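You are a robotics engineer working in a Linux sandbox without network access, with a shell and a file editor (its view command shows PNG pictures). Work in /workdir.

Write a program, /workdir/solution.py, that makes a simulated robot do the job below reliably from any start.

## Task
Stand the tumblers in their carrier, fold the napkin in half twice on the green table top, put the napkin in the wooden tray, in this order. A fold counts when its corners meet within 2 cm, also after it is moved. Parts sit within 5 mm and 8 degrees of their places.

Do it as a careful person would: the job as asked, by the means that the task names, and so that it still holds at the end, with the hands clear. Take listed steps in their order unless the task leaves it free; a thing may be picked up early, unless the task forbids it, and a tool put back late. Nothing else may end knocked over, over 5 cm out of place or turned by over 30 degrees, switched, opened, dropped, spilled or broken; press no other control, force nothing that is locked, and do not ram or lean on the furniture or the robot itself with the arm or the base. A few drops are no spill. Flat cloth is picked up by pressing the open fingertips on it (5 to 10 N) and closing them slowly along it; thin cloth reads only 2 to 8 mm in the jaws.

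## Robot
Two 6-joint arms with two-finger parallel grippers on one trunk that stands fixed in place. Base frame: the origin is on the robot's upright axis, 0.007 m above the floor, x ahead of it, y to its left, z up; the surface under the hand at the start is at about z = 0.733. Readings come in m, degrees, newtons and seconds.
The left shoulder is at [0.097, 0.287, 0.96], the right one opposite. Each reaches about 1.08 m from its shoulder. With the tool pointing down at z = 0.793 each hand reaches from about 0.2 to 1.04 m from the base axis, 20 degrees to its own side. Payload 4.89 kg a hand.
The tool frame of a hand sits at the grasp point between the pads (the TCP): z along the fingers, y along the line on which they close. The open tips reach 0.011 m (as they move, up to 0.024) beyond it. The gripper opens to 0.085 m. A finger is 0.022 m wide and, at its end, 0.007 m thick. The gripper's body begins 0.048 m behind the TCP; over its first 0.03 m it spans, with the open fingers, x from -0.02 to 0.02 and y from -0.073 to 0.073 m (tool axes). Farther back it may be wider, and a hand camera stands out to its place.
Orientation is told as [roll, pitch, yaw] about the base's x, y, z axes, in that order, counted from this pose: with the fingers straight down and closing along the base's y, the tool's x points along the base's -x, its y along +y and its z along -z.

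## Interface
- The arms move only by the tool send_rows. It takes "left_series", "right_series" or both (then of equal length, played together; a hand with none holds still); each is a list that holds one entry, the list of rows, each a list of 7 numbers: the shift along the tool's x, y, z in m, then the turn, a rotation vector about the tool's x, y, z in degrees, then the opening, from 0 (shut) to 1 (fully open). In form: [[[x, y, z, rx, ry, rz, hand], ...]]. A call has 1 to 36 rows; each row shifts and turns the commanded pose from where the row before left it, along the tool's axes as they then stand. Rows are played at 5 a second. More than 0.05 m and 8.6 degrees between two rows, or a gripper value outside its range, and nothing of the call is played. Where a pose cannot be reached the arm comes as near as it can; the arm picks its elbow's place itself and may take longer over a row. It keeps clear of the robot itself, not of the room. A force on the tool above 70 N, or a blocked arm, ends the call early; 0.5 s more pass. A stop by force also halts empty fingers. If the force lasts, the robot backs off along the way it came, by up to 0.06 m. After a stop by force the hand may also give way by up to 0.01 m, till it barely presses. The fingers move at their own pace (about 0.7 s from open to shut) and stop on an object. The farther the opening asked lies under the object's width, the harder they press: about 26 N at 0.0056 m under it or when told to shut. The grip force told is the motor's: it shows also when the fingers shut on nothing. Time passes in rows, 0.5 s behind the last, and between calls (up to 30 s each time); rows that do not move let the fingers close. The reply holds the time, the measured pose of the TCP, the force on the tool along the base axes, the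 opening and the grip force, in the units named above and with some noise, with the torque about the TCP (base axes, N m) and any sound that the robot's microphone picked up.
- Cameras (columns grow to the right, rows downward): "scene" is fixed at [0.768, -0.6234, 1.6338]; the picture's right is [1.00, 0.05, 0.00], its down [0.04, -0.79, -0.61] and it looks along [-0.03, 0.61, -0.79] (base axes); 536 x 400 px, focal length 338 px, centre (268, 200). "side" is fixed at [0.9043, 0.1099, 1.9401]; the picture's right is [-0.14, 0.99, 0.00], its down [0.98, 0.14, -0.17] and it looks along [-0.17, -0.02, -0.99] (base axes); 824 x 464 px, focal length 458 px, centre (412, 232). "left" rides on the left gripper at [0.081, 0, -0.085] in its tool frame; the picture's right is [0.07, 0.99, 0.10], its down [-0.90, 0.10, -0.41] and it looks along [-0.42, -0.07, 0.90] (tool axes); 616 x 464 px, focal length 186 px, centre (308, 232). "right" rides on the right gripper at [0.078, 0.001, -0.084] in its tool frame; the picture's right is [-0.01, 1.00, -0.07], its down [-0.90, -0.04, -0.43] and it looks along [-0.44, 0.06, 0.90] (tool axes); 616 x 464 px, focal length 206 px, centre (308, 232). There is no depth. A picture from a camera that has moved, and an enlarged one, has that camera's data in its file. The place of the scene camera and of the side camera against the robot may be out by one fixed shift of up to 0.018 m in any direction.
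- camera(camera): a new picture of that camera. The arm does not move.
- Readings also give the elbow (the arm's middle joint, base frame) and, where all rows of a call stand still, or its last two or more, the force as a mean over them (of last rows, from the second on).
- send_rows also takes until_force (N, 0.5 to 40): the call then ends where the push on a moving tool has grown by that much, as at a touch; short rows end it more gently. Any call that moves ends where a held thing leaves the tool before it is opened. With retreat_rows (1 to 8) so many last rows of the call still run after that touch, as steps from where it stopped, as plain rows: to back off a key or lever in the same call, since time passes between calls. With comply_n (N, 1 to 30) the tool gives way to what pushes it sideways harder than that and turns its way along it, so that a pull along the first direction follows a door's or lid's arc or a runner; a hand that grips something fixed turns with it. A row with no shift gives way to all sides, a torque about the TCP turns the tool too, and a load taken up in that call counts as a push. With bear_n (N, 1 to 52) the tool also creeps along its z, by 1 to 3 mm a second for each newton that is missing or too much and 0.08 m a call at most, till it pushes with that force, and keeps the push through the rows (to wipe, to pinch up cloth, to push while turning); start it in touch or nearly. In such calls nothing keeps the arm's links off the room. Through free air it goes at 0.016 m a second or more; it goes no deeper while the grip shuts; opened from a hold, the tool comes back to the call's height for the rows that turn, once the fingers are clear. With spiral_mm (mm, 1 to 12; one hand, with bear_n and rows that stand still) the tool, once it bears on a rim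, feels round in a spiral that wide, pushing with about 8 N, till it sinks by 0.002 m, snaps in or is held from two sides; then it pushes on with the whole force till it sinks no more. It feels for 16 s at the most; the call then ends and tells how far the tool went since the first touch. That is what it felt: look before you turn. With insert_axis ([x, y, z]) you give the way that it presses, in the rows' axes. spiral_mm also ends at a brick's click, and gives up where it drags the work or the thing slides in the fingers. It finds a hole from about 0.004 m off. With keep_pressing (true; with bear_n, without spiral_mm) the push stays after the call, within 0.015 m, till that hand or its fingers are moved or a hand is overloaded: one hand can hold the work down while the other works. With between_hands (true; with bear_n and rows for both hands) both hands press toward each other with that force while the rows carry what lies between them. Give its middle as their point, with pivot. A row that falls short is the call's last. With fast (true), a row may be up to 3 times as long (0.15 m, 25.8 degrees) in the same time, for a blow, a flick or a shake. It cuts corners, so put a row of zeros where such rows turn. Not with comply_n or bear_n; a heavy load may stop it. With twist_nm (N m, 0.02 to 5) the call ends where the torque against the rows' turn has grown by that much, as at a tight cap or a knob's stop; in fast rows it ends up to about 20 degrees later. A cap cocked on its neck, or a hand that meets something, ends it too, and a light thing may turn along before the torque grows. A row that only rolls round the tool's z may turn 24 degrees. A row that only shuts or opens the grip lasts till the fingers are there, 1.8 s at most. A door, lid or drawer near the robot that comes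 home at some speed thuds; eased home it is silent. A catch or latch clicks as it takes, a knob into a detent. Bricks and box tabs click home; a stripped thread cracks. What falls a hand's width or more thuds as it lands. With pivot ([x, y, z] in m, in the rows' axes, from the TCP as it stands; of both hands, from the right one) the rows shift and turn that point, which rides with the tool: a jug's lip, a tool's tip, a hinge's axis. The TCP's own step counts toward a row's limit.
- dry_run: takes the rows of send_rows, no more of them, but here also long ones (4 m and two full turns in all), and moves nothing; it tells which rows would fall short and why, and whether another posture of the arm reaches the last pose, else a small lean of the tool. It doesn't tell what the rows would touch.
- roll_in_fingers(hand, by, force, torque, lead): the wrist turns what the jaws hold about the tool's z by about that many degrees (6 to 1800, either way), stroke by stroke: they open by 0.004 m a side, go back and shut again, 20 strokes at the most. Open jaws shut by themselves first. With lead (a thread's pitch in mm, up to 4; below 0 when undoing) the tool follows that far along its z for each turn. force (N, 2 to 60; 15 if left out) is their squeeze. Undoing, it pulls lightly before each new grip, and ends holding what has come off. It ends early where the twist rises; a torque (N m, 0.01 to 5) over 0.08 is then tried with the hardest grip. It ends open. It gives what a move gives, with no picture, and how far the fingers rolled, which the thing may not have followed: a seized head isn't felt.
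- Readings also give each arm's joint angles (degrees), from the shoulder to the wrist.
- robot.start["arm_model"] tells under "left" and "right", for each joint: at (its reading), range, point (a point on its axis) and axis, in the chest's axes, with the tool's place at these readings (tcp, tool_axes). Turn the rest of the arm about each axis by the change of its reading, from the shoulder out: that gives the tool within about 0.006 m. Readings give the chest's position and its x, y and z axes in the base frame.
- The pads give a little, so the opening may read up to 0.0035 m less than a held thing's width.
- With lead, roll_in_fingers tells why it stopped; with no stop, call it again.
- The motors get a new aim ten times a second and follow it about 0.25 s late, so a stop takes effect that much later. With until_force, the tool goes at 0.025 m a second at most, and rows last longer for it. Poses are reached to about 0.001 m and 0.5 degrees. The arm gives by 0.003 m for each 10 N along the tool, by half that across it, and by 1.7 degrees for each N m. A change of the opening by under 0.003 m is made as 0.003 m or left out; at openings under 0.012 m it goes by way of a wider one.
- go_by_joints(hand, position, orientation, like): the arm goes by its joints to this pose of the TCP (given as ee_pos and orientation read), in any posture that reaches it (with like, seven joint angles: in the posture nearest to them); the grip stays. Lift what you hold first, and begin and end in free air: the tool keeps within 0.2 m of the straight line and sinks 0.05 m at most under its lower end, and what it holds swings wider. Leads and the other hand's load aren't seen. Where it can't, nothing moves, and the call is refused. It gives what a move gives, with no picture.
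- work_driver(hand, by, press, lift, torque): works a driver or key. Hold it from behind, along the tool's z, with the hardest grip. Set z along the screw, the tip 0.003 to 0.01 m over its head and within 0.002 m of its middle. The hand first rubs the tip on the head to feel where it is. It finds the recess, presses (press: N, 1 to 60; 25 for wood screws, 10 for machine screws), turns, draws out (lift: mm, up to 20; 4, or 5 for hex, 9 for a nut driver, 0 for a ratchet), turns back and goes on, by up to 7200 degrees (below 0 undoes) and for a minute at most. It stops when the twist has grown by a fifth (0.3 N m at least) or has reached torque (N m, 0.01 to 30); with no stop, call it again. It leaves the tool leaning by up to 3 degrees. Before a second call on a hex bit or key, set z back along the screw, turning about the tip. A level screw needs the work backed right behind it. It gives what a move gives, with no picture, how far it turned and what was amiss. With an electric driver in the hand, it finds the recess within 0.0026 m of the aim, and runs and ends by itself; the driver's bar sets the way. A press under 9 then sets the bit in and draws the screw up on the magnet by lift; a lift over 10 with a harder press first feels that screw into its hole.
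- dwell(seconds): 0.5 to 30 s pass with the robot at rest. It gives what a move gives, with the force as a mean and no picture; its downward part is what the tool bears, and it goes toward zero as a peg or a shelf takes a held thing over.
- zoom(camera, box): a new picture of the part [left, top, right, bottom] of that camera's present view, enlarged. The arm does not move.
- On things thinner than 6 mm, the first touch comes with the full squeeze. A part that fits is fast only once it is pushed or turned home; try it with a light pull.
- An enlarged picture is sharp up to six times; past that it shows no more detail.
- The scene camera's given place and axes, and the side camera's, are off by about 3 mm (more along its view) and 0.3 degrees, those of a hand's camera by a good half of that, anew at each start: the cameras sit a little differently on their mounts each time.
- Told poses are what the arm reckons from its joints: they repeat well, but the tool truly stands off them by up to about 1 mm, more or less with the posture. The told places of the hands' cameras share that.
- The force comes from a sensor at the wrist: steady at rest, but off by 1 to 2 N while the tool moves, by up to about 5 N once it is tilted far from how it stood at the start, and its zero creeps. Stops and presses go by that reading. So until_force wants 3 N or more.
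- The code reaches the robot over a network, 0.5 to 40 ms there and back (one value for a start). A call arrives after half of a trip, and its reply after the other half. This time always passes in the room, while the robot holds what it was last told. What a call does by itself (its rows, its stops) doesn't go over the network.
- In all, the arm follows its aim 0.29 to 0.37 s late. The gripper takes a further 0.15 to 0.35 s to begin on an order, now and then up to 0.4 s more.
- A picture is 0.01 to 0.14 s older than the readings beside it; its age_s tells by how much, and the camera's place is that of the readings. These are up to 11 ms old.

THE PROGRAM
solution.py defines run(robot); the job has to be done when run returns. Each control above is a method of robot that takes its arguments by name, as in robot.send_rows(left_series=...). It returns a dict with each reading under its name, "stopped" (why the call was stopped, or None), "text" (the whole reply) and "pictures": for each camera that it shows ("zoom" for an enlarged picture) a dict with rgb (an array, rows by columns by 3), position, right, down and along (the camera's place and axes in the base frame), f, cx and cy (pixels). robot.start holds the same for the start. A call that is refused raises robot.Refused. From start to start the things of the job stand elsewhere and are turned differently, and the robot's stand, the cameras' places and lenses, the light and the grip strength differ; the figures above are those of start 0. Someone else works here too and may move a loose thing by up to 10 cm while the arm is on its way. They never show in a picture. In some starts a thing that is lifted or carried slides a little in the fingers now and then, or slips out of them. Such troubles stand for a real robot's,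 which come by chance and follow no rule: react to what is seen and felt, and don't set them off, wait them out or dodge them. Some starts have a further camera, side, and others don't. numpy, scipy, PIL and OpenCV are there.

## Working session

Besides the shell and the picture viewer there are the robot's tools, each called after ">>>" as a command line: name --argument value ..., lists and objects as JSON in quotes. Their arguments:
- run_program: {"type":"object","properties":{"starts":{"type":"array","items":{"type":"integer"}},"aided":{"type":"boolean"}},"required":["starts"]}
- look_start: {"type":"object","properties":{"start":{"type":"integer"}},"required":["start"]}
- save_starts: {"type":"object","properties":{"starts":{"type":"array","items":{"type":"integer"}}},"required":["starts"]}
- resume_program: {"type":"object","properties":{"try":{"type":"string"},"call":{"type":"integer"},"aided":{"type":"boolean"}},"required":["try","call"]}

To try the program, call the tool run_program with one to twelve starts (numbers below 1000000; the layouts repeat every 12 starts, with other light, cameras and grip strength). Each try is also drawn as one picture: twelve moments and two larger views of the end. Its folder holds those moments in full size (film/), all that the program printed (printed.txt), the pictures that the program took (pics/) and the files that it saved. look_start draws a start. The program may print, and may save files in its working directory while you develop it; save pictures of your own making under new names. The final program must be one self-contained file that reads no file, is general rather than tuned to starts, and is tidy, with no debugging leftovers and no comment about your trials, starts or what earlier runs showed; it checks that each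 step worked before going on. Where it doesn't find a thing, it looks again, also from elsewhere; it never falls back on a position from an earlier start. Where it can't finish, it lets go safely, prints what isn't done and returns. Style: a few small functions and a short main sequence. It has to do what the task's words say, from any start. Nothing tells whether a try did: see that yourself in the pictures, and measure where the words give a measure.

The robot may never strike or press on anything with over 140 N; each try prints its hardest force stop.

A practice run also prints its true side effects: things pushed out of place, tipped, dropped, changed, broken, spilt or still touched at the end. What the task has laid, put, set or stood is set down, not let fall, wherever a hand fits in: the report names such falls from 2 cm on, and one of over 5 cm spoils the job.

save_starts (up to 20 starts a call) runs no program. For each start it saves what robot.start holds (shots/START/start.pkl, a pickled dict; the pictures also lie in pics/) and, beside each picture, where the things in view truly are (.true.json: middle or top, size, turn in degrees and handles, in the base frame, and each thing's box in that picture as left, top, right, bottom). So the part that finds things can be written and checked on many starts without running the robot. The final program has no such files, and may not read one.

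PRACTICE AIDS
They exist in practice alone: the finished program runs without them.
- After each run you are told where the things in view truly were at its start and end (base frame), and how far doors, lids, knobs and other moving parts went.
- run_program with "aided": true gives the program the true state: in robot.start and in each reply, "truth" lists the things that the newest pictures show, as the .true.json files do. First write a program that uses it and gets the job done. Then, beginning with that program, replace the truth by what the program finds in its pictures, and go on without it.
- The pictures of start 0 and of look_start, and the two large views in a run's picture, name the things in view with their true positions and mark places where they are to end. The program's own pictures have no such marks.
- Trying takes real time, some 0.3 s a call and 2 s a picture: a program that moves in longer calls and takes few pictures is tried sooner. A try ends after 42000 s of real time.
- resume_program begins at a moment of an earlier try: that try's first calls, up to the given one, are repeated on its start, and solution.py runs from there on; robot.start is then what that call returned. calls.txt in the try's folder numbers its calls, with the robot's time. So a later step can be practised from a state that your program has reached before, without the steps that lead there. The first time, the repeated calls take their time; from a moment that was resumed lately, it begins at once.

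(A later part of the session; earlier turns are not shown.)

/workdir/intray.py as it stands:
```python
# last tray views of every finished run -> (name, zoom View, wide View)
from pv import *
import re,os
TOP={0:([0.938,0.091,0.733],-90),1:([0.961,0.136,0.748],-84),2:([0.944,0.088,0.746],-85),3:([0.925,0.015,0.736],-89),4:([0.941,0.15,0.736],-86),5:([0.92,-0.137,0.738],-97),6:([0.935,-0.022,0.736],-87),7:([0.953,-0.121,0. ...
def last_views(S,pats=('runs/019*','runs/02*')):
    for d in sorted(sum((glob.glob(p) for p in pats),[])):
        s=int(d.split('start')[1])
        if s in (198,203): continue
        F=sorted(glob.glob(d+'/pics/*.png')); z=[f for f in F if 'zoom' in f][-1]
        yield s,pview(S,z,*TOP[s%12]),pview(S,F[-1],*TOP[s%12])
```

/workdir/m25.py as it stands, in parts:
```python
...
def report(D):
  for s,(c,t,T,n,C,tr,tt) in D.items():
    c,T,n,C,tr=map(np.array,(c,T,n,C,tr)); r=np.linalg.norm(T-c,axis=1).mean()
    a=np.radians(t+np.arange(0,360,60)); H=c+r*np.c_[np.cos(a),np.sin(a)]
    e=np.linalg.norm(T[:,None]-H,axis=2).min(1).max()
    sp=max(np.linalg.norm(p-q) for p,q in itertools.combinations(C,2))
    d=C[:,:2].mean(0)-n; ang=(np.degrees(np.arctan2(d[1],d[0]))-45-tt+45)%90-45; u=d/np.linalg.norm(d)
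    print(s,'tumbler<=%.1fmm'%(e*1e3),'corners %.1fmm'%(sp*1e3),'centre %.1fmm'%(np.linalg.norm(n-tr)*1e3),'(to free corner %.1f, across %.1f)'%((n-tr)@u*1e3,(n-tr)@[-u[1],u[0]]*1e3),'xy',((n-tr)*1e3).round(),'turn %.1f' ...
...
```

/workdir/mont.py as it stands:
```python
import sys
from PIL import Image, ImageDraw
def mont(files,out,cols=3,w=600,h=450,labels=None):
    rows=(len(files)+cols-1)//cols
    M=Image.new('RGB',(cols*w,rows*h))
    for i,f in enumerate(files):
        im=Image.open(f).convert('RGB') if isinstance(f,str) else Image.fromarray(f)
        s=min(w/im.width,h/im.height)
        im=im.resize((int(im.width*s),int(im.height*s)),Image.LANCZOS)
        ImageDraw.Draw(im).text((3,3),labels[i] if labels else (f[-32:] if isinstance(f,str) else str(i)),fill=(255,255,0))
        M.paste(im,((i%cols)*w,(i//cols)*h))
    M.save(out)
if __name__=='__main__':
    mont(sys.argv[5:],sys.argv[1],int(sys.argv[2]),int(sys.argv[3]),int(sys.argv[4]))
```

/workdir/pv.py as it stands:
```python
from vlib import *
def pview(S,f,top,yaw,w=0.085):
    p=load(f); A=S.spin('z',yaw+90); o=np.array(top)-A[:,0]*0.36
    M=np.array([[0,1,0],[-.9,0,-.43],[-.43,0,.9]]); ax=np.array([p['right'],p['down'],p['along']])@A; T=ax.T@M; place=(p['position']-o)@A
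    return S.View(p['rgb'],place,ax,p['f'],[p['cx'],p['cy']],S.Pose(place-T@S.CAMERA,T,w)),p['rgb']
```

View /workdir/runs/036_start290/film.png

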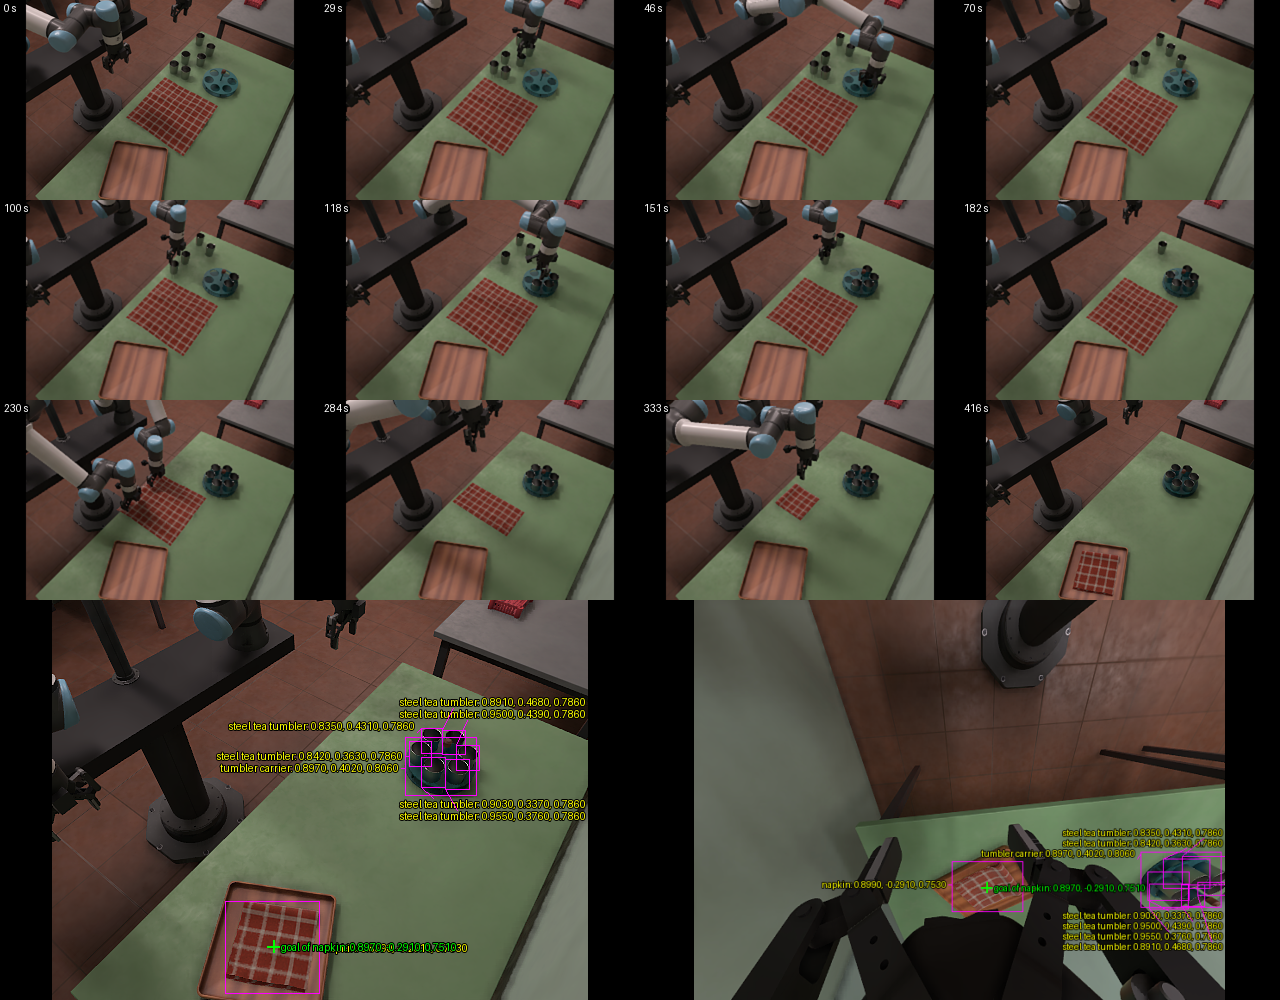

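View /workdir/runs/036_start284/film.png

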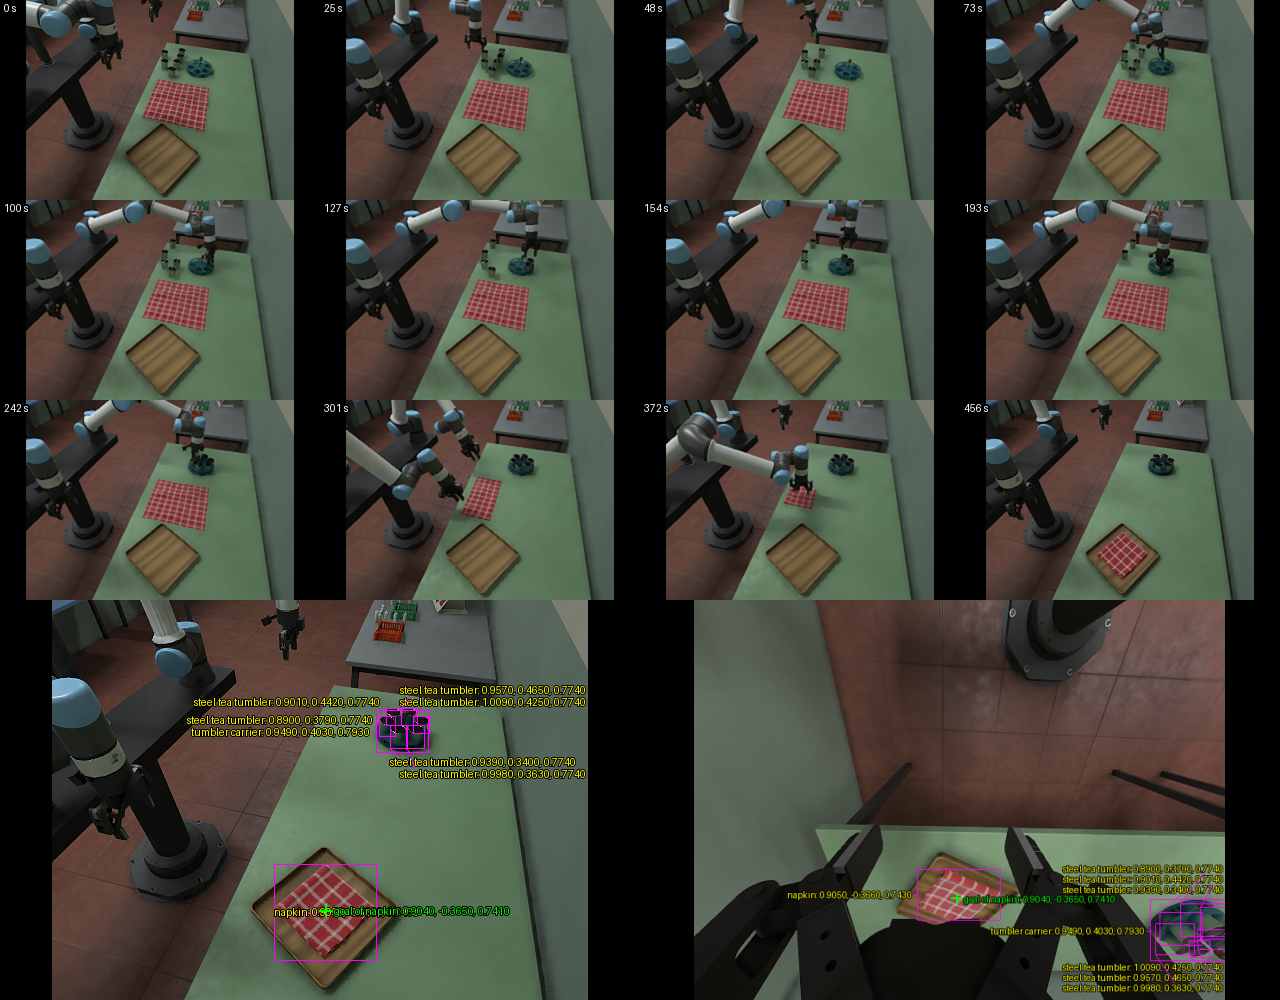

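>>> run_program --starts '[296,297,298,299,300,301,302,303,304,305,306,307]'

```text
start 296: the program ran to its end; ended at 363 s after 254 calls; force stops 0; side effects: none; picture: runs/037_start296/film.png
truly, at the start (base frame, m): tumbler carrier middle [0.942, 0.376, 0.793], turned 86.0 degrees; steel tea tumbler middle [0.692, 0.306, 0.77], turned -13.0 degrees; steel tea tumbler middle [0.774, 0.495, 0.77], turned -135.0 degrees; steel tea tumbler middle [0.652, 0.426, 0.77], turned 81.0 degrees; steel tea tumbler middle [0.77, 0.232, 0.77], turned -125.0 degrees; steel tea tumbler middle [0.777, 0.334, 0.77], turned 173.0 degrees; steel tea tumbler middle [0.783, 0.413, 0.77], turned -83.0 degrees; napkin middle [0.883, 0.004, 0.737], its own corners [[0.692, 0.165, 0.737], [0.718, -0.186, 0.737], [1.075, -0.159, 0.737], [1.047, 0.193, 0.737]], 100% lying open; green table top top [1.003, 0.013, 0.736], turned -86.0 degrees; tea tray top [0.904, -0.365, 0.741], turned -116.0 degrees
truly, at the end (base frame, m): tumbler carrier middle [0.943, 0.376, 0.793], turned 86.0 degrees; steel tea tumbler middle [0.89, 0.411, 0.774], turned -13.0 degrees; steel tea tumbler middle [0.947, 0.439, 0.774], turned 170.0 degrees; steel tea tumbler middle [0.888, 0.348, 0.774], turned 39.0 degrees; steel tea tumbler middle [0.937, 0.313, 0.774], turned -88.0 degrees; steel tea tumbler middle [0.994, 0.34, 0.774], turned -73.0 degrees; steel tea tumbler middle [1.001, 0.403, 0.774], turned -125.0 degrees; napkin middle [0.905, -0.367, 0.743], its own corners [[0.942, -0.472, 0.743], [0.942, -0.475, 0.742], [0.94, -0.476, 0.742], [0.942, -0.469, 0.745]], 26% lying open; green table top top [1.003, 0.013, 0.736], turned -86.0 degrees; tea tray top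 [0.904, -0.365, 0.741], turned -116.0 degrees

start 297: the program ran to its end; ended at 391 s after 264 calls; force stops 0; side effects: none; picture: runs/037_start297/film.png
truly, at the start (base frame, m): tumbler carrier middle [0.967, 0.445, 0.803], turned -25.0 degrees; steel tea tumbler middle [0.643, 0.311, 0.781], turned 165.0 degrees; steel tea tumbler middle [0.606, 0.411, 0.781], turned 111.0 degrees; steel tea tumbler middle [0.602, 0.532, 0.781], turned -131.0 degrees; steel tea tumbler middle [0.785, 0.324, 0.781], turned -82.0 degrees; steel tea tumbler middle [0.666, 0.569, 0.781], turned -8.0 degrees; steel tea tumbler middle [0.778, 0.464, 0.781], turned -12.0 degrees; napkin middle [0.815, 0.099, 0.749], its own corners [[0.639, 0.258, 0.747], [0.666, -0.094, 0.747], [0.797, -0.003, 0.747], [0.995, 0.277, 0.76]], 82% lying open; green table top top [0.95, 0.106, 0.746], turned -86.0 degrees; tea tray top [0.809, -0.239, 0.751], turned -85.0 degrees; wooden tray middle [0.809, -0.239, 0.757], turned -85.0 degrees
truly, at the end (base frame, m): tumbler carrier middle [0.967, 0.445, 0.803], turned -25.0 degrees; steel tea tumbler middle [0.973, 0.384, 0.784], turned -158.0 degrees; steel tea tumbler middle [0.915, 0.409, 0.784], turned 110.0 degrees; steel tea tumbler middle [0.91, 0.473, 0.784], turned -94.0 degrees; steel tea tumbler middle [1.018, 0.482, 0.784], turned -60.0 degrees; steel tea tumbler middle [0.962, 0.507, 0.784], turned -44.0 degrees; steel tea tumbler middle [1.025, 0.418, 0.784], turned -13.0 degrees; napkin middle [0.81, -0.24, 0.755], its own corners [[0.902, -0.309, 0.754], [0.9, -0.317, 0.754], [0.9, -0.314, 0.752], [0.895, -0.316, 0.756]], 26% lying open; green table top top [0.95, 0.106, 0.746], turned -86.0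 degrees; tea tray top [0.809, -0.239, 0.751], turned -85.0 degrees; wooden tray middle [0.809, -0.239, 0.757], turned -85.0 degrees
Looking again, because the fingers shut on nothing.

start 298: the program ran to its end; ended at 385 s after 244 calls; force stops 0; side effects: none; picture: runs/037_start298/film.png
truly, at the start (base frame, m): tumbler carrier middle [0.922, 0.419, 0.803], turned 23.0 degrees; steel tea tumbler middle [0.868, 0.616, 0.78], turned -176.0 degrees; steel tea tumbler middle [0.675, 0.301, 0.78], turned 136.0 degrees; steel tea tumbler middle [0.681, 0.52, 0.78], turned -131.0 degrees; steel tea tumbler middle [0.764, 0.302, 0.78], turned -71.0 degrees; steel tea tumbler middle [0.758, 0.436, 0.78], turned -102.0 degrees; steel tea tumbler middle [0.692, 0.375, 0.78], turned 75.0 degrees; napkin middle [0.874, 0.071, 0.747], its own corners [[0.686, 0.236, 0.746], [0.706, -0.116, 0.746], [1.063, -0.095, 0.746], [1.042, 0.257, 0.746]], 99% lying open; green table top top [0.971, 0.083, 0.746], turned -89.0 degrees; tea tray top [0.877, -0.323, 0.751], turned -117.0 degrees
truly, at the end (base frame, m): tumbler carrier middle [0.922, 0.419, 0.803], turned 23.0 degrees; steel tea tumbler middle [0.981, 0.444, 0.784], turned 178.0 degrees; steel tea tumbler middle [0.865, 0.394, 0.784], turned 88.0 degrees; steel tea tumbler middle [0.873, 0.458, 0.784], turned -128.0 degrees; steel tea tumbler middle [0.931, 0.481, 0.784], turned -119.0 degrees; steel tea tumbler middle [0.971, 0.38, 0.784], turned 12.0 degrees; steel tea tumbler middle [0.914, 0.358, 0.784], turned 82.0 degrees; napkin middle [0.879, -0.324, 0.753], its own corners [[0.908, -0.436, 0.753], [0.913, -0.433, 0.752], [0.911, -0.437, 0.751], [0.909, -0.433, 0.755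]], 26% lying open; green table top top [0.971, 0.083, 0.746], turned -89.0 degrees; tea tray top [0.877, -0.323, 0.751], turned -117.0 degrees
Looking again, because the fingers shut on nothing.

start 299: the program ran to its end; ended at 457 s after 304 calls; force stops 0; side effects: none; picture: runs/037_start299/film.png
truly, at the start (base frame, m): tumbler carrier middle [0.898, 0.373, 0.797], turned 117.0 degrees; steel tea tumbler middle [0.604, 0.285, 0.774], turned -103.0 degrees; steel tea tumbler middle [0.612, 0.395, 0.774], turned -90.0 degrees; steel tea tumbler middle [0.598, 0.562, 0.774], turned -41.0 degrees; steel tea tumbler middle [0.708, 0.284, 0.774], turned -93.0 degrees; steel tea tumbler middle [0.752, 0.415, 0.774], turned -116.0 degrees; steel tea tumbler middle [0.75, 0.541, 0.774], turned -15.0 degrees; napkin middle [0.806, 0.069, 0.738], its own corners [[0.608, 0.222, 0.738], [0.65, -0.128, 0.738], [1.005, -0.085, 0.738], [0.962, 0.265, 0.738]], 100% lying open; green table top top [0.925, 0.084, 0.737], turned -83.0 degrees; tea tray top [0.854, -0.327, 0.742], turned -100.0 degrees
truly, at the end (base frame, m): tumbler carrier middle [0.898, 0.373, 0.797], turned 117.0 degrees; steel tea tumbler middle [0.929, 0.314, 0.778], turned -43.0 degrees; steel tea tumbler middle [0.869, 0.433, 0.778], turned -108.0 degrees; steel tea tumbler middle [0.864, 0.317, 0.778], turned -44.0 degrees; steel tea tumbler middle [0.935, 0.428, 0.778], turned -172.0 degrees; steel tea tumbler middle [0.966, 0.37, 0.778], turned -146.0 degrees; steel tea tumbler middle [0.831, 0.375, 0.778], turned -91.0 degrees; napkin middle [0.855, -0.329, 0.745], its own corners [[0.92, -0.421, 0.745], [0.922, -0.423, 0.744], [0.925, -0.425, 0.743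], [0.917, -0.423, 0.747]], 26% lying open; green table top top [0.925, 0.084, 0.737], turned -83.0 degrees; tea tray top [0.854, -0.327, 0.742], turned -100.0 degrees; wooden tray middle [0.854, -0.327, 0.748], turned -100.0 degrees
Looking again, because the tumbler slipped from the fingers.
Looking again, because stopped in row 8 (left hand): the held thing left the tool; the commanded pose is now the measured one.
Looking again, because the tumbler slipped from the fingers.
Looking again, because stopped in row 4 (left hand): the held thing left the tool; the commanded pose is now the measured one.

start 300: the program ran to its end; ended at 509 s after 329 calls; force stops 0; side effects: none; picture: runs/037_start300/film.png
truly, at the start (base frame, m): tumbler carrier middle [0.947, 0.45, 0.79], turned -45.0 degrees; steel tea tumbler middle [0.661, 0.309, 0.767], turned -81.0 degrees; steel tea tumbler middle [0.639, 0.391, 0.767], turned -85.0 degrees; steel tea tumbler middle [0.693, 0.63, 0.767], turned -56.0 degrees; steel tea tumbler middle [0.759, 0.311, 0.767], turned -90.0 degrees; steel tea tumbler middle [0.645, 0.513, 0.767], turned -174.0 degrees; steel tea tumbler middle [0.777, 0.533, 0.767], turned -83.0 degrees; napkin middle [0.823, 0.071, 0.734], its own corners [[0.645, 0.248, 0.733], [0.644, -0.105, 0.733], [1.001, -0.106, 0.733], [1.002, 0.247, 0.733]], 100% lying open; green table top top [0.938, 0.091, 0.733], turned -90.0 degrees; tea tray top [0.808, -0.298, 0.738], turned -103.0 degrees
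truly, at the end (base frame, m): tumbler carrier middle [0.946, 0.45, 0.79], turned -45.0 degrees; steel tea tumbler middle [0.929, 0.389, 0.771], turned -39.0 degrees; steel tea tumbler middle [0.884, 0.434, 0.771], turned 119.0 degrees; steel tea tumbler middle [0.962, 0.51, 0.771], turned -102.0 degrees; steel tea tumbler middle [0.99, 0.407, 0.771], turned -78.0 degrees; steel tea tumbler middle [0.902, 0.496, 0.771], turned -175.0 degrees; steel tea tumbler middle [1.009, 0.466, 0.771], turned -100.0 degrees; napkin middle [0.809, -0.298, 0.74], its own corners [[0.868, -0.397, 0.74], [0.869, -0.398, 0.739], [0.871, -0.397, 0.738], [0.867, -0.396, 0.741]], 26% lying open; green table top top [0.938, 0.091, 0.733], turned -90.0 degrees; tea tray top [0.808, -0.298, 0.738], turned -103.0 degrees; wooden tray middle [0.808, -0.298, 0.744], turned -103.0 degrees
Looking again, because stopped in row 6 (left hand): the held thing left the tool; the commanded pose is now the measured one.
Looking again, because stopped in row 15 (left hand): the held thing left the tool; the commanded pose is now the measured one.
Looking again, because stopped in row 1 (left hand): the held thing left the tool; the commanded pose is now the measured one.

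start 301: the program ran to its end; ended at 391 s after 260 calls; force stops 0; side effects: none; picture: runs/037_start301/film.png
truly, at the start (base frame, m): tumbler carrier middle [0.914, 0.455, 0.805], turned -90.0 degrees; steel tea tumbler middle [0.657, 0.364, 0.783], turned -159.0 degrees; steel tea tumbler middle [0.599, 0.458, 0.783], turned 98.0 degrees; steel tea tumbler middle [0.778, 0.408, 0.783], turned 81.0 degrees; steel tea tumbler middle [0.811, 0.652, 0.783], turned 14.0 degrees; steel tea tumbler middle [0.664, 0.607, 0.783], turned -93.0 degrees; steel tea tumbler middle [0.691, 0.534, 0.783], turned -154.0 degrees; napkin middle [0.855, 0.113, 0.749], its own corners [[0.662, 0.272, 0.749], [0.693, -0.079, 0.749], [1.049, -0.047, 0.749], [1.017, 0.304, 0.749]], 100% lying open; green table top top [0.961, 0.136, 0.748], turned -84.0 degrees; tea tray top [0.843, -0.249, 0.753], turned -88.0 degrees
truly, at the end (base frame, m): tumbler carrier middle [0.914, 0.455, 0.805], turned -90.0 degrees; steel tea tumbler middle [0.914, 0.391, 0.787], turned -122.0 degrees; steel tea tumbler middle [0.858, 0.423, 0.787], turned -179.0 degrees; steel tea tumbler middle [0.967, 0.488, 0.787], turned -39.0 degrees; steel tea tumbler middle [0.969, 0.425, 0.787], turned 126.0 degrees; steel tea tumbler middle [0.858, 0.486, 0.787], turned -94.0 degrees; steel tea tumbler middle [0.912, 0.519, 0.787], turned -178.0 degrees; napkin middle [0.851, -0.248, 0.756], its own corners [[0.77, -0.332, 0.756], [0.771, -0.336, 0.755], [0.77, -0.337, 0.754], [0.77, -0.328, 0.758]], 26% lying open; green table top top [0.961, 0.136, 0.748], turned -84.0 degrees; tea tray top [0.843, -0.249, 0.753], turned -88.0 degrees

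start 302: the program ran to its end; ended at 369 s after 243 calls; force stops 0; side effects: none; picture: runs/037_start302/film.png
truly, at the start (base frame, m): tumbler carrier middle [0.897, 0.402, 0.806], turned 96.0 degrees; steel tea tumbler middle [0.632, 0.297, 0.782], turned 51.0 degrees; steel tea tumbler middle [0.633, 0.41, 0.782], turned -87.0 degrees; steel tea tumbler middle [0.596, 0.617, 0.782], turned -85.0 degrees; steel tea tumbler middle [0.712, 0.308, 0.782], turned 178.0 degrees; steel tea tumbler middle [0.717, 0.458, 0.782], turned -83.0 degrees; steel tea tumbler middle [0.707, 0.575, 0.782], turned 101.0 degrees; napkin middle [0.817, 0.068, 0.747], its own corners [[0.622, 0.226, 0.747], [0.655, -0.125, 0.747], [1.011, -0.091, 0.747], [0.978, 0.26, 0.747]], 100% lying open; green table top top [0.944, 0.088, 0.746], turned -85.0 degrees; tea tray top [0.897, -0.291, 0.751], turned -57.0 degrees
truly, at the end (base frame, m): tumbler carrier middle [0.897, 0.402, 0.806], turned 96.0 degrees; steel tea tumbler middle [0.902, 0.337, 0.786], turned 93.0 degrees; steel tea tumbler middle [0.842, 0.363, 0.786], turned -86.0 degrees; steel tea tumbler middle [0.837, 0.431, 0.786], turned -1.0 degrees; steel tea tumbler middle [0.956, 0.375, 0.786], turned -67.0 degrees; steel tea tumbler middle [0.951, 0.441, 0.786], turned 176.0 degrees; steel tea tumbler middle [0.89, 0.468, 0.786], turned 59.0 degrees; napkin middle [0.895, -0.288, 0.755], its own corners [[0.868, -0.398, 0.754], [0.876, -0.408, 0.753], [0.874, -0.409, 0.751], [0.864, -0.396, 0.756]], 27% lying open; green table top top [0.944, 0.088, 0.746], turned -85.0 degrees; tea tray top [0.897, -0.291, 0.751], turned -57.0 degrees

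start 303: the program ran to its end; ended at 367 s after 245 calls; force stops 0; side effects: none; picture: runs/037_start303/film.png
truly, at the start (base frame, m): tumbler carrier middle [0.892, 0.333, 0.792], turned -178.0 degrees; steel tea tumbler middle [0.654, 0.296, 0.77], turned 33.0 degrees; steel tea tumbler middle [0.694, 0.414, 0.77], turned -177.0 degrees; steel tea tumbler middle [0.617, 0.432, 0.77], turned -35.0 degrees; steel tea tumbler middle [0.721, 0.251, 0.77], turned -113.0 degrees; steel tea tumbler middle [0.736, 0.343, 0.77], turned -83.0 degrees; steel tea tumbler middle [0.818, 0.57, 0.77], turned 51.0 degrees; napkin middle [0.802, 0.025, 0.739], its own corners [[0.625, 0.186, 0.736], [0.647, -0.171, 0.739], [0.9, 0.051, 0.738], [0.981, 0.191, 0.736]], 83% lying open; green table top top [0.925, 0.015, 0.736], turned -89.0 degrees; tea tray top [0.859, -0.317, 0.741], turned -82.0 degrees; wooden tray middle [0.859, -0.317, 0.747], turned -82.0 degrees
truly, at the end (base frame, m): tumbler carrier middle [0.892, 0.333, 0.792], turned -178.0 degrees; steel tea tumbler middle [0.862, 0.278, 0.774], turned 45.0 degrees; steel tea tumbler middle [0.861, 0.386, 0.774], turned 171.0 degrees; steel tea tumbler middle [0.829, 0.331, 0.774], turned -34.0 degrees; steel tea tumbler middle [0.924, 0.281, 0.774], turned -42.0 degrees; steel tea tumbler middle [0.954, 0.335, 0.774], turned -28.0 degrees; steel tea tumbler middle [0.922, 0.386, 0.774], turned -20.0 degrees; napkin middle [0.858, -0.318, 0.743], its own corners [[0.787, -0.411, 0.743], [0.787, -0.414, 0.742], [0.786, -0.413, 0.741], [0.786, -0.407, 0.746]], 26% lying open; green table top top [0.925, 0.015, 0.736], turned -89.0 degrees; tea tray top [0.859, -0.317, 0.741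], turned -82.0 degrees; wooden tray middle [0.859, -0.317, 0.747], turned -82.0 degrees

start 304: the program ran to its end; ended at 372 s after 245 calls; force stops 0; side effects: none; picture: runs/037_start304/film.png
truly, at the start (base frame, m): tumbler carrier middle [0.889, 0.51, 0.793], turned -154.0 degrees; steel tea tumbler middle [0.633, 0.362, 0.771], turned 144.0 degrees; steel tea tumbler middle [0.612, 0.457, 0.771], turned -107.0 degrees; steel tea tumbler middle [0.6, 0.536, 0.771], turned -78.0 degrees; steel tea tumbler middle [0.736, 0.363, 0.771], turned -72.0 degrees; steel tea tumbler middle [0.691, 0.477, 0.771], turned 61.0 degrees; steel tea tumbler middle [0.727, 0.593, 0.771], turned -2.0 degrees; napkin middle [0.88, 0.134, 0.737], its own corners [[0.688, 0.294, 0.737], [0.717, -0.057, 0.737], [1.073, -0.026, 0.737], [1.043, 0.325, 0.737]], 100% lying open; green table top top [0.941, 0.15, 0.736], turned -86.0 degrees; tea tray top [0.815, -0.229, 0.741], turned -120.0 degrees
truly, at the end (base frame, m): tumbler carrier middle [0.889, 0.51, 0.793], turned -154.0 degrees; steel tea tumbler middle [0.884, 0.447, 0.775], turned 180.0 degrees; steel tea tumbler middle [0.832, 0.482, 0.775], turned -142.0 degrees; steel tea tumbler middle [0.836, 0.546, 0.775], turned -48.0 degrees; steel tea tumbler middle [0.941, 0.473, 0.775], turned -133.0 degrees; steel tea tumbler middle [0.893, 0.573, 0.775], turned 14.0 degrees; steel tea tumbler middle [0.945, 0.537, 0.775], turned -116.0 degrees; napkin middle [0.817, -0.228, 0.743], its own corners [[0.845, -0.34, 0.743], [0.843, -0.343, 0.742], [0.844, -0.343, 0.741], [0.84, -0.34, 0.746]], 26% lying open; green table top top [0.941, 0.15, 0.736], turned -86.0 degrees; tea tray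 top [0.815, -0.229, 0.741], turned -120.0 degrees; wooden tray middle [0.815, -0.229, 0.746], turned -120.0 degrees
Looking again, because the fingers shut on nothing.

start 305: the program ran to its end; ended at 422 s after 276 calls; force stops 0; side effects: none; picture: runs/037_start305/film.png
truly, at the start (base frame, m): tumbler carrier middle [0.938, 0.168, 0.794], turned -67.0 degrees; steel tea tumbler middle [0.669, 0.13, 0.772], turned 163.0 degrees; steel tea tumbler middle [0.694, 0.471, 0.772], turned 13.0 degrees; steel tea tumbler middle [0.697, 0.291, 0.772], turned -92.0 degrees; steel tea tumbler middle [0.91, 0.381, 0.772], turned -127.0 degrees; steel tea tumbler middle [0.766, 0.174, 0.772], turned -95.0 degrees; steel tea tumbler middle [0.814, 0.369, 0.772], turned -83.0 degrees; napkin middle [0.791, -0.124, 0.741], its own corners [[0.645, 0.073, 0.739], [0.604, -0.278, 0.739], [0.959, -0.312, 0.746], [0.845, 0.016, 0.742]], 86% lying open; green table top top [0.92, -0.137, 0.738], turned -97.0 degrees; tea tray top [0.837, -0.527, 0.743], turned -74.0 degrees
truly, at the end (base frame, m): tumbler carrier middle [0.94, 0.168, 0.794], turned -67.0 degrees; steel tea tumbler middle [0.964, 0.112, 0.776], turned -156.0 degrees; steel tea tumbler middle [0.879, 0.177, 0.776], turned 139.0 degrees; steel tea tumbler middle [0.902, 0.118, 0.776], turned -86.0 degrees; steel tea tumbler middle [0.978, 0.216, 0.776], turned -180.0 degrees; steel tea tumbler middle [1.002, 0.159, 0.776], turned -118.0 degrees; steel tea tumbler middle [0.918, 0.225, 0.776], turned -95.0 degrees; napkin middle [0.839, -0.53, 0.745], its own corners [[0.782, -0.63, 0.746], [0.783, -0.633, 0.745], [0.783, -0.631, 0.744], [0.779, -0.628, 0.747]], 26%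 lying open; green table top top [0.92, -0.137, 0.738], turned -97.0 degrees; tea tray top [0.837, -0.527, 0.743], turned -74.0 degrees; wooden tray middle [0.837, -0.527, 0.749], turned -74.0 degrees
Looking again, because stopped in row 14 (left hand): the held thing left the tool; the commanded pose is now the measured one.

start 306: the program ran to its end; ended at 394 s after 256 calls; force stops 0; side effects: none; picture: runs/037_start306/film.png
truly, at the start (base frame, m): tumbler carrier middle [0.96, 0.389, 0.8], turned -152.0 degrees; steel tea tumbler middle [0.759, 0.203, 0.775], turned -69.0 degrees; steel tea tumbler middle [0.623, 0.185, 0.775], turned -136.0 degrees; steel tea tumbler middle [0.599, 0.406, 0.775], turned 142.0 degrees; steel tea tumbler middle [0.609, 0.304, 0.775], turned -80.0 degrees; steel tea tumbler middle [0.741, 0.301, 0.775], turned -28.0 degrees; steel tea tumbler middle [0.707, 0.477, 0.775], turned -39.0 degrees; napkin middle [0.836, -0.034, 0.737], its own corners [[0.642, 0.124, 0.737], [0.674, -0.226, 0.737], [1.03, -0.194, 0.737], [0.997, 0.157, 0.737]], 99% lying open; green table top top [0.935, -0.022, 0.736], turned -87.0 degrees; tea tray top [0.842, -0.39, 0.741], turned -90.0 degrees; wooden tray middle [0.842, -0.39, 0.747], turned -90.0 degrees
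truly, at the end (base frame, m): tumbler carrier middle [0.961, 0.389, 0.8], turned -152.0 degrees; steel tea tumbler middle [0.965, 0.459, 0.779], turned -111.0 degrees; steel tea tumbler middle [0.898, 0.355, 0.779], turned 135.0 degrees; steel tea tumbler middle [0.901, 0.427, 0.779], turned 133.0 degrees; steel tea tumbler middle [0.959, 0.319, 0.779], turned -45.0 degrees; steel tea tumbler middle [1.02, 0.35, 0.779], turned 96.0 degrees; steel tea tumbler middle [1.025, 0.421, 0.779], turned -46.0 degrees; napkin middle [0.845, -0.392, 0.743], its own corners [[0.926, -0.471, 0.743], [0.926, -0.475, 0.742], [0.927, -0.475, 0.741], [0.921, -0.469, 0.744]], 25% lying open; green table top top [0.935, -0.022, 0.736], turned -87.0 degrees; tea tray top [0.842, -0.39, 0.741], turned -90.0 degrees; wooden tray middle [0.842, -0.39, 0.747], turned -90.0 degrees

start 307: the program ran to its end; ended at 373 s after 246 calls; force stops 0; side effects: none; picture: runs/037_start307/film.png
truly, at the start (base frame, m): tumbler carrier middle [0.942, 0.331, 0.792], turned 148.0 degrees; steel tea tumbler middle [0.672, 0.128, 0.768], turned -131.0 degrees; steel tea tumbler middle [0.719, 0.492, 0.768], turned 36.0 degrees; steel tea tumbler middle [0.669, 0.22, 0.768], turned -150.0 degrees; steel tea tumbler middle [0.791, 0.149, 0.768], turned -135.0 degrees; steel tea tumbler middle [0.737, 0.361, 0.768], turned 99.0 degrees; steel tea tumbler middle [0.926, 0.158, 0.768], turned 81.0 degrees; napkin middle [0.855, -0.131, 0.732], its own corners [[0.686, 0.053, 0.732], [0.668, -0.299, 0.732], [1.025, -0.316, 0.732], [1.042, 0.036, 0.732]], 99% lying open; green table top top [0.953, -0.121, 0.731], turned -93.0 degrees; tea tray top [0.878, -0.513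, 0.736], turned -53.0 degrees
truly, at the end (base frame, m): tumbler carrier middle [0.938, 0.333, 0.792], turned 149.0 degrees; steel tea tumbler middle [0.879, 0.37, 0.772], turned -47.0 degrees; steel tea tumbler middle [0.94, 0.4, 0.772], turned 0.0 degrees; steel tea tumbler middle [0.879, 0.3, 0.772], turned -156.0 degrees; steel tea tumbler middle [0.936, 0.267, 0.772], turned -92.0 degrees; steel tea tumbler middle [0.996, 0.365, 0.772], turned -21.0 degrees; steel tea tumbler middle [0.994, 0.298, 0.772], turned 117.0 degrees; napkin middle [0.879, -0.514, 0.739], its own corners [[0.864, -0.628, 0.739], [0.864, -0.631, 0.738], [0.864, -0.632, 0.737], [0.859, -0.627, 0.741]], 26% lying open; green table top top [0.953, -0.121, 0.731], turned -93.0 degrees; tea tray top [0.878, -0.513, 0.736], turned -53.0 degrees
```

```bash
cd /workdir && cat > m37.py <<'EOF'
from m25 import report
D={
296:([0.943,0.376],86,[[0.89,0.411],[0.947,0.439],[0.888,0.348],[0.937,0.313],[0.994,0.34],[1.001,0.403]],[0.905,-0.367],[[0.942,-0.472,0.743],[0.942,-0.475,0.742],[0.94,-0.476,0.742],[0.942,-0.469,0.745]],[0.904,-0.365],-116),
297:([0.967,0.445],-25,[[0.973,0.384],[0.915,0.409],[0.91,0.473],[1.018,0.482],[0.962,0.507],[1.025,0.418]],[0.81,-0.24],[[0.902,-0.309,0.754],[0.9,-0.317,0.754],[0.9,-0.314,0.752],[0.895,-0.316,0.756]],[0.809,-0.239],-85),
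298:([0.922,0.419],23,[[0.981,0.444],[0.865,0.394],[0.873,0.458],[0.931,0.481],[0.971,0.38],[0.914,0.358]],[0.879,-0.324],[[0.908,-0.436,0.753],[0.913,-0.433,0.752],[0.911,-0.437,0.751],[0.909,-0.433,0.755]],[0.877,-0.323],-117),
299:([0.898,0.373],117,[[0.929,0.314],[0.869,0.433],[0.864,0.317],[0.935,0.428],[0.966,0.37],[0.831,0.375]],[0.855,-0.329],[[0.92,-0.421,0.745],[0.922,-0.423,0.744],[0.925,-0.425,0.743],[0.917,-0.423,0.747]],[0.854,-0.327],-100),
300:([0.946,0.45],-45,[[0.929,0.389],[0.884,0.434],[0.962,0.51],[0.99,0.407],[0.902,0.496],[1.009,0.466]],[0.809,-0.298],[[0.868,-0.397,0.74],[0.869,-0.398,0.739],[0.871,-0.397,0.738],[0.867,-0.396,0.741]],[0.808,-0.298],-103),
301:([0.914,0.455],-90,[[0.914,0.391],[0.858,0.423],[0.967,0.488],[0.969,0.425],[0.858,0.486],[0.912,0.519]],[0.851,-0.248],[[0.77,-0.332,0.756],[0.771,-0.336,0.755],[0.77,-0.337,0.754],[0.77,-0.328,0.758]],[0.843,-0.249],-88),
302:([0.897,0.402],96,[[0.902,0.337],[0.842,0.363],[0.837,0.431],[0.956,0.375],[0.951,0.441],[0.89,0.468]],[0.895,-0.288],[[0.868,-0.398,0.754],[0.876,-0.408,0.753],[0.874,-0.409,0.751],[0.864,-0.396,0.756]],[0.897,-0.291],-57),
303:([0.892,0.333],-178,[[0.862,0.278],[0.861,0.386],[0.829,0.331],[0.924,0.281],[0.954,0.335],[0.922,0.386]],[0.858,-0.318],[[0.787,-0.411,0.743],[0.787,-0.414,0.742],[0.786,-0.413,0.741],[0.786,-0.407,0.746]],[0.859,-0.317],-82),
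304:([0.889,0.51],-154,[[0.884,0.447],[0.832,0.482],[0.836,0.546],[0.941,0.473],[0.893,0.573],[0.945,0.537]],[0.817,-0.228],[[0.845,-0.34,0.743],[0.843,-0.343,0.742],[0.844,-0.343,0.741],[0.84,-0.34,0.746]],[0.815,-0.229],-120),
305:([0.94,0.168],-67,[[0.964,0.112],[0.879,0.177],[0.902,0.118],[0.978,0.216],[1.002,0.159],[0.918,0.225]],[0.839,-0.53],[[0.782,-0.63,0.746],[0.783,-0.633,0.745],[0.783,-0.631,0.744],[0.779,-0.628,0.747]],[0.837,-0.527],-74),
306:([0.961,0.389],-152,[[0.965,0.459],[0.898,0.355],[0.901,0.427],[0.959,0.319],[1.02,0.35],[1.025,0.421]],[0.845,-0.392],[[0.926,-0.471,0.743],[0.926,-0.475,0.742],[0.927,-0.475,0.741],[0.921,-0.469,0.744]],[0.842,-0.39],-90),
307:([0.938,0.333],149,[[0.879,0.37],[0.94,0.4],[0.879,0.3],[0.936,0.267],[0.996,0.365],[0.994,0.298]],[0.879,-0.514],[[0.864,-0.628,0.739],[0.864,-0.631,0.738],[0.864,-0.632,0.737],[0.859,-0.627,0.741]],[0.878,-0.513],-53),
}
report(D)
EOF
python3 m37.py; ls runs/037_start301 runs/037_start301/pics | tail -30; tail -32 runs/037_start301/calls.txt | cut -c1-160; cat it4.py; cat pc.py; cat vlib.py | head -80
```

```text
296 tumbler<=1.7mm corners 7.9mm centre 2.2mm (to free corner 2.2, across 0.3) xy [ 1. -2.] turn 0.0
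297 tumbler<=1.7mm corners 10.1mm centre 1.4mm (to free corner 1.4, across -0.1) xy [ 1. -1.] turn 0.3
298 tumbler<=1.7mm corners 6.0mm centre 2.2mm (to free corner 1.5, across 1.7) xy [ 2. -1.] turn -2.2
299 tumbler<=2.3mm corners 9.2mm centre 2.2mm (to free corner 2.2, across -0.3) xy [ 1. -2.] turn 0.1
300 tumbler<=1.9mm corners 5.1mm centre 1.0mm (to free corner 0.5, across 0.9) xy [1. 0.] turn -0.9
301 tumbler<=2.4mm corners 9.8mm centre 8.1mm (to free corner -6.2, across 5.1) xy [8. 1.] turn -0.4
302 tumbler<=2.1mm corners 17.2mm centre 3.6mm (to free corner -2.5, across -2.6) xy [-2.  3.] turn -0.1
303 tumbler<=1.9mm corners 8.1mm centre 1.4mm (to free corner 1.4, across -0.2) xy [-1. -1.] turn -0.5
304 tumbler<=1.7mm corners 7.1mm centre 2.2mm (to free corner -0.5, across 2.2) xy [2. 1.] turn -2.1
305 tumbler<=2.1mm corners 6.7mm centre 3.6mm (to free corner 1.6, across 3.2) xy [ 2. -3.] turn -0.7
306 tumbler<=1.9mm corners 9.0mm centre 3.6mm (to free corner 3.5, across 0.7) xy [ 3. -2.] turn -0.2
307 tumbler<=2.9mm corners 8.1mm centre 1.4mm (to free corner 0.9, across 1.1) xy [ 1. -1.] turn -0.0
252_right.json
252_right.png
255_right.json
255_right.png
256_zoom.json
256_zoom.png
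258_right.json
258_right.png
277_right.json
277_right.png
278_zoom.json
278_zoom.png
280_right.json
280_right.png
281_zoom.json
281_zoom.png
282_right.json
282_right.png
284_right.json
284_right.png
290_right.json
290_right.png
291_zoom.json
291_zoom.png
293_right.json
293_right.png
294_zoom.json
294_zoom.png
295_right.json
295_right.png
229 348.2 s send_rows
230 349.3 s send_rows
231 350.5 s send_rows
232 351.4 s send_rows
233 352.2 s send_rows
234 360.1 s send_rows
235 367.4 s send_rows
236 369.1 s send_rows
237 370.3 s send_rows
238 371.4 s send_rows
239 374.0 s send_rows
240 374.1 s camera
241 374.1 s zoom
242 375.6 s send_rows
243 375.6 s camera
244 375.6 s zoom
245 375.7 s camera
246 378.4 s send_rows
247 378.5 s camera
248 380.6 s send_rows
249 381.8 s send_rows
250 382.9 s send_rows
251 384.1 s send_rows
252 386.0 s send_rows
253 386.0 s camera
254 386.0 s zoom
255 387.6 s send_rows
256 387.6 s camera
257 387.6 s zoom
258 387.7 s camera
259 388.6 s send_rows
260 391.3 s send_rows
from intray import *
import types
S=code(); O=types.ModuleType('o'); exec(open('solution_025.py').read(),O.__dict__)
for s,(z,zr),(w,wr) in last_views(S,('runs/025*',)):
    top,yaw=TOP[s%12]
    class R: start={}
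    rig=S.Rig(R); rig.axes=S.spin('z',yaw+90); rig.origin=np.array(top)-rig.axes[:,0]*0.36
    tray=S.find_tray(z); lane=tray.centre[1]+0.38
    h=S.diagonal(rig,lane,tray); new=S.way_into(rig,[S.TRAIL-S.STAND_OFF,lane],tray.centre+0.07*S.unit(h),h)
    old,h0=O.way_into(rig,tray,np.array([S.TRAIL-S.STAND_OFF,lane]),0.07)
    print(s,round(h,1),round(h0,1),max(abs(a['right'].tcp-b['right'].tcp).max()+abs(a['right'].axes-b['right'].axes).max() for a,b in zip(new,old)),S.frame_round(S.find_napkin(w,tray=tray)).sides)
import glob,sys
from mont import mont
def pic(run,call):
    d='runs/'+run; L=[l.split() for l in open(d+'/calls.txt')]; L=[int(l[0]) for l in L if l[3] in('camera','zoom')]
    F=[f for f in sorted(glob.glob(d+'/pics/*.png')) if '/000_' not in f]
    return F[L.index(call)]
if __name__=='__main__':
    A=[a.split(':') for a in sys.argv[1:]]
    mont([pic(r,int(c)) for r,cs in A for c in cs.split(',')],'v/a.png',3,420,316,[r+' #'+c for r,cs in A for c in cs.split(',')])
import numpy as np, cv2, json, glob, pickle
np.set_printoptions(precision=4,suppress=True,linewidth=200)
def load(f):
    f=f.replace('.png','').replace('.json','')
    d=json.load(open(f+'.json')); d={k:(np.array(v) if isinstance(v,list) else v) for k,v in d.items()}
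    d['rgb']=cv2.imread(f+'.png')[:,:,::-1].copy(); return d
def proj(pic,P):
    d=np.asarray(P,float)-pic['position']; z=d@pic['along']
    return np.stack([pic['cx']+pic['f']*(d@pic['right'])/z-0.5,pic['cy']+pic['f']*(d@pic['down'])/z-0.5],-1)
def rect(pic,c,z,half,res):
    n=int(2*half/res); a=(np.arange(n)-n/2+.5)*res
    X,Y=np.meshgrid(c[0]+a,c[1]+a,indexing='ij')
    uv=proj(pic,np.stack([X,Y,np.full_like(X,z)],-1)).astype(np.float32)
    return cv2.remap(pic['rgb'],uv[...,0],uv[...,1],cv2.INTER_CUBIC)
def truth(s):
    out={}
    for f in sorted(glob.glob('shots/%d/pics/*.true.json'%s)):
        for t in json.load(open(f))['things']:
            k=(t['name'],tuple(t.get('centre',t.get('top'))))
            out[k]=t
    return list(out.values())
def named(T,n): return [t for t in T if t['name']==n]
def views(d):
    V=pickle.load(open(d+'/views.pkl','rb'))
    if 'zoom' in V[0]: return [dict(v,file=d+'/v%03d.png'%v['n']) for v in V]
    F=[f for f in sorted(glob.glob(d+'/pics/*.png')) if '/000_' not in f and 'zoom' not in f]
    if len(F)!=len(V): print('count differs',d,len(F),len(V))
    for v,f in zip(V,F): v['file']=f
    return V
def rgb(v): return cv2.imread(v['file'])[:,:,::-1].copy()
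def code(*parts):
    import types; m=types.ModuleType('sol'); exec(compile(''.join(open(f).read() for f in sorted(glob.glob('/workdir/src/[a-z]_*.py'))),'sol','exec'),m.__dict__); return m
def mk(S,v): return S.View(rgb(v),v['place'],v['axes'],v['f'],v['centre'],S.Pose(*v['pose'][:2],v['gap']))
def shotview(S,s,h):
    d=pickle.load(open('/workdir/shots/%d/start.pkl'%s,'rb')); T=truth(s); tb=named(T,'green table top')[0]
    class R: start=d; camera=staticmethod(lambda camera:d)
    rig=S.Rig(R); rig.axes=S.spin('z',tb['yaw']+90); rig.origin=tb['top']-rig.axes[:,0]*0.36
    return rig,rig.look(h),T,d['pictures'][h]['rgb']
```

View /workdir/runs/037_start301/film.png

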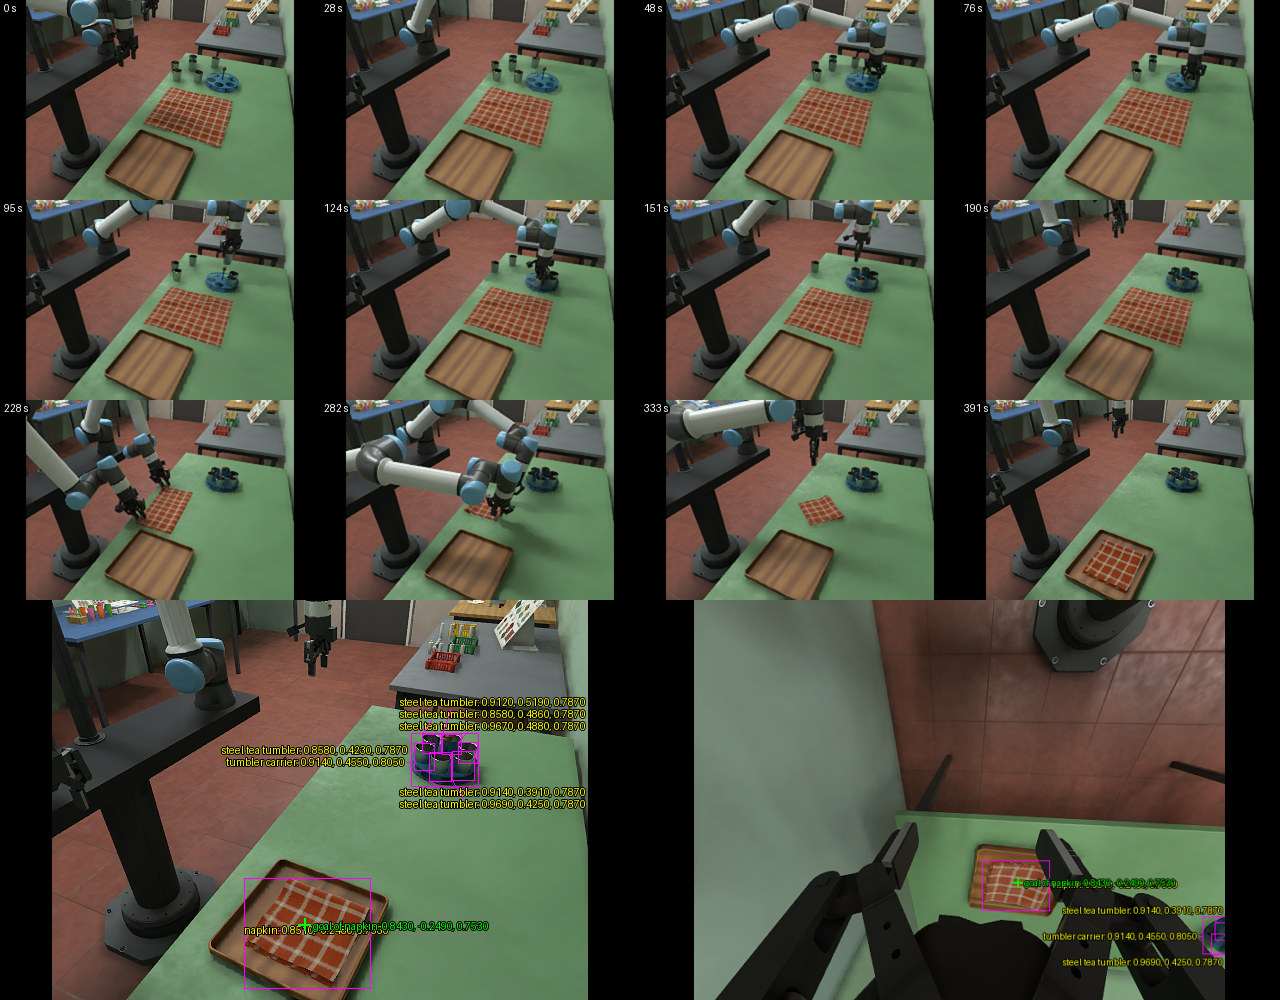

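```bash
cd /workdir && cat intray.py; cat it3.py; python3 pc.py 037_start301:241,244,245,254,257,258
```

```text
# last tray views of every finished run -> (name, zoom View, wide View)
from pv import *
import re,os
TOP={0:([0.938,0.091,0.733],-90),1:([0.961,0.136,0.748],-84),2:([0.944,0.088,0.746],-85),3:([0.925,0.015,0.736],-89),4:([0.941,0.15,0.736],-86),5:([0.92,-0.137,0.738],-97),6:([0.935,-0.022,0.736],-87),7:([0.953,-0.121,0.731],-93),8:([1.003,0.013,0.736],-86),9:([0.95,0.106,0.746],-86),10:([0.971,0.083,0.746],-89),11:([0.925,0.084,0.737],-83)}
def last_views(S,pats=('runs/019*','runs/02*')):
    for d in sorted(sum((glob.glob(p) for p in pats),[])):
        s=int(d.split('start')[1])
        if s in (198,203): continue
        F=sorted(glob.glob(d+'/pics/*.png')); z=[f for f in F if 'zoom' in f][-1]
        yield s,pview(S,z,*TOP[s%12]),pview(S,F[-1],*TOP[s%12])
from intray import *
from m25 import D
S=code(); R={}
for s,(z,zr),(w,wr) in last_views(S,('runs/025*',)):
    top,yaw=TOP[s%12]; A=S.spin('z',yaw+90); o=np.array(top)-A[:,0]*0.36
    L=lambda p:((np.append(p[:2],top[2])-o)@A)[:2]
    n,tr,C=L(D[s][3]),L(D[s][5]),np.array([L(c) for c in D[s][4]])
    u=C.mean(0)-n; u/=np.linalg.norm(u)
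    tray=S.find_tray(z)
    for name,v in (('wide',w),('zoom',z)):
      for h in (0.003,0.009,0.014):
        cells=S.grid(tray.centre,0.2,0.002)
        wood=np.median(S.redness(v.sample(S.circle(tray.centre,0.46*tray.sides.min(),S.TRAY_Z))))
        cloth=cells[S.cloth_mask(v.sample(S.at(cells,h)),cells,wood,0)]
        for est,c in (('frame',S.frame_round(cloth).centre),('mean',cloth.mean(0))):
            R.setdefault((name,h,est),[]).append([*((n-tr)-(c-tray.centre))*1e3,*u])
for k,v in R.items():
    v=np.array(v); e,u=v[:,:2],v[:,2:]; b=(e*u).sum(1).mean(); r=e-b*u
    print(k,'bias along corner %.1f'%b,'rest mean',r.mean(0).round(1),'rms %.1f max %.1f'%(np.sqrt((r**2).sum(1).mean()),np.linalg.norm(r,axis=1).max()))
```

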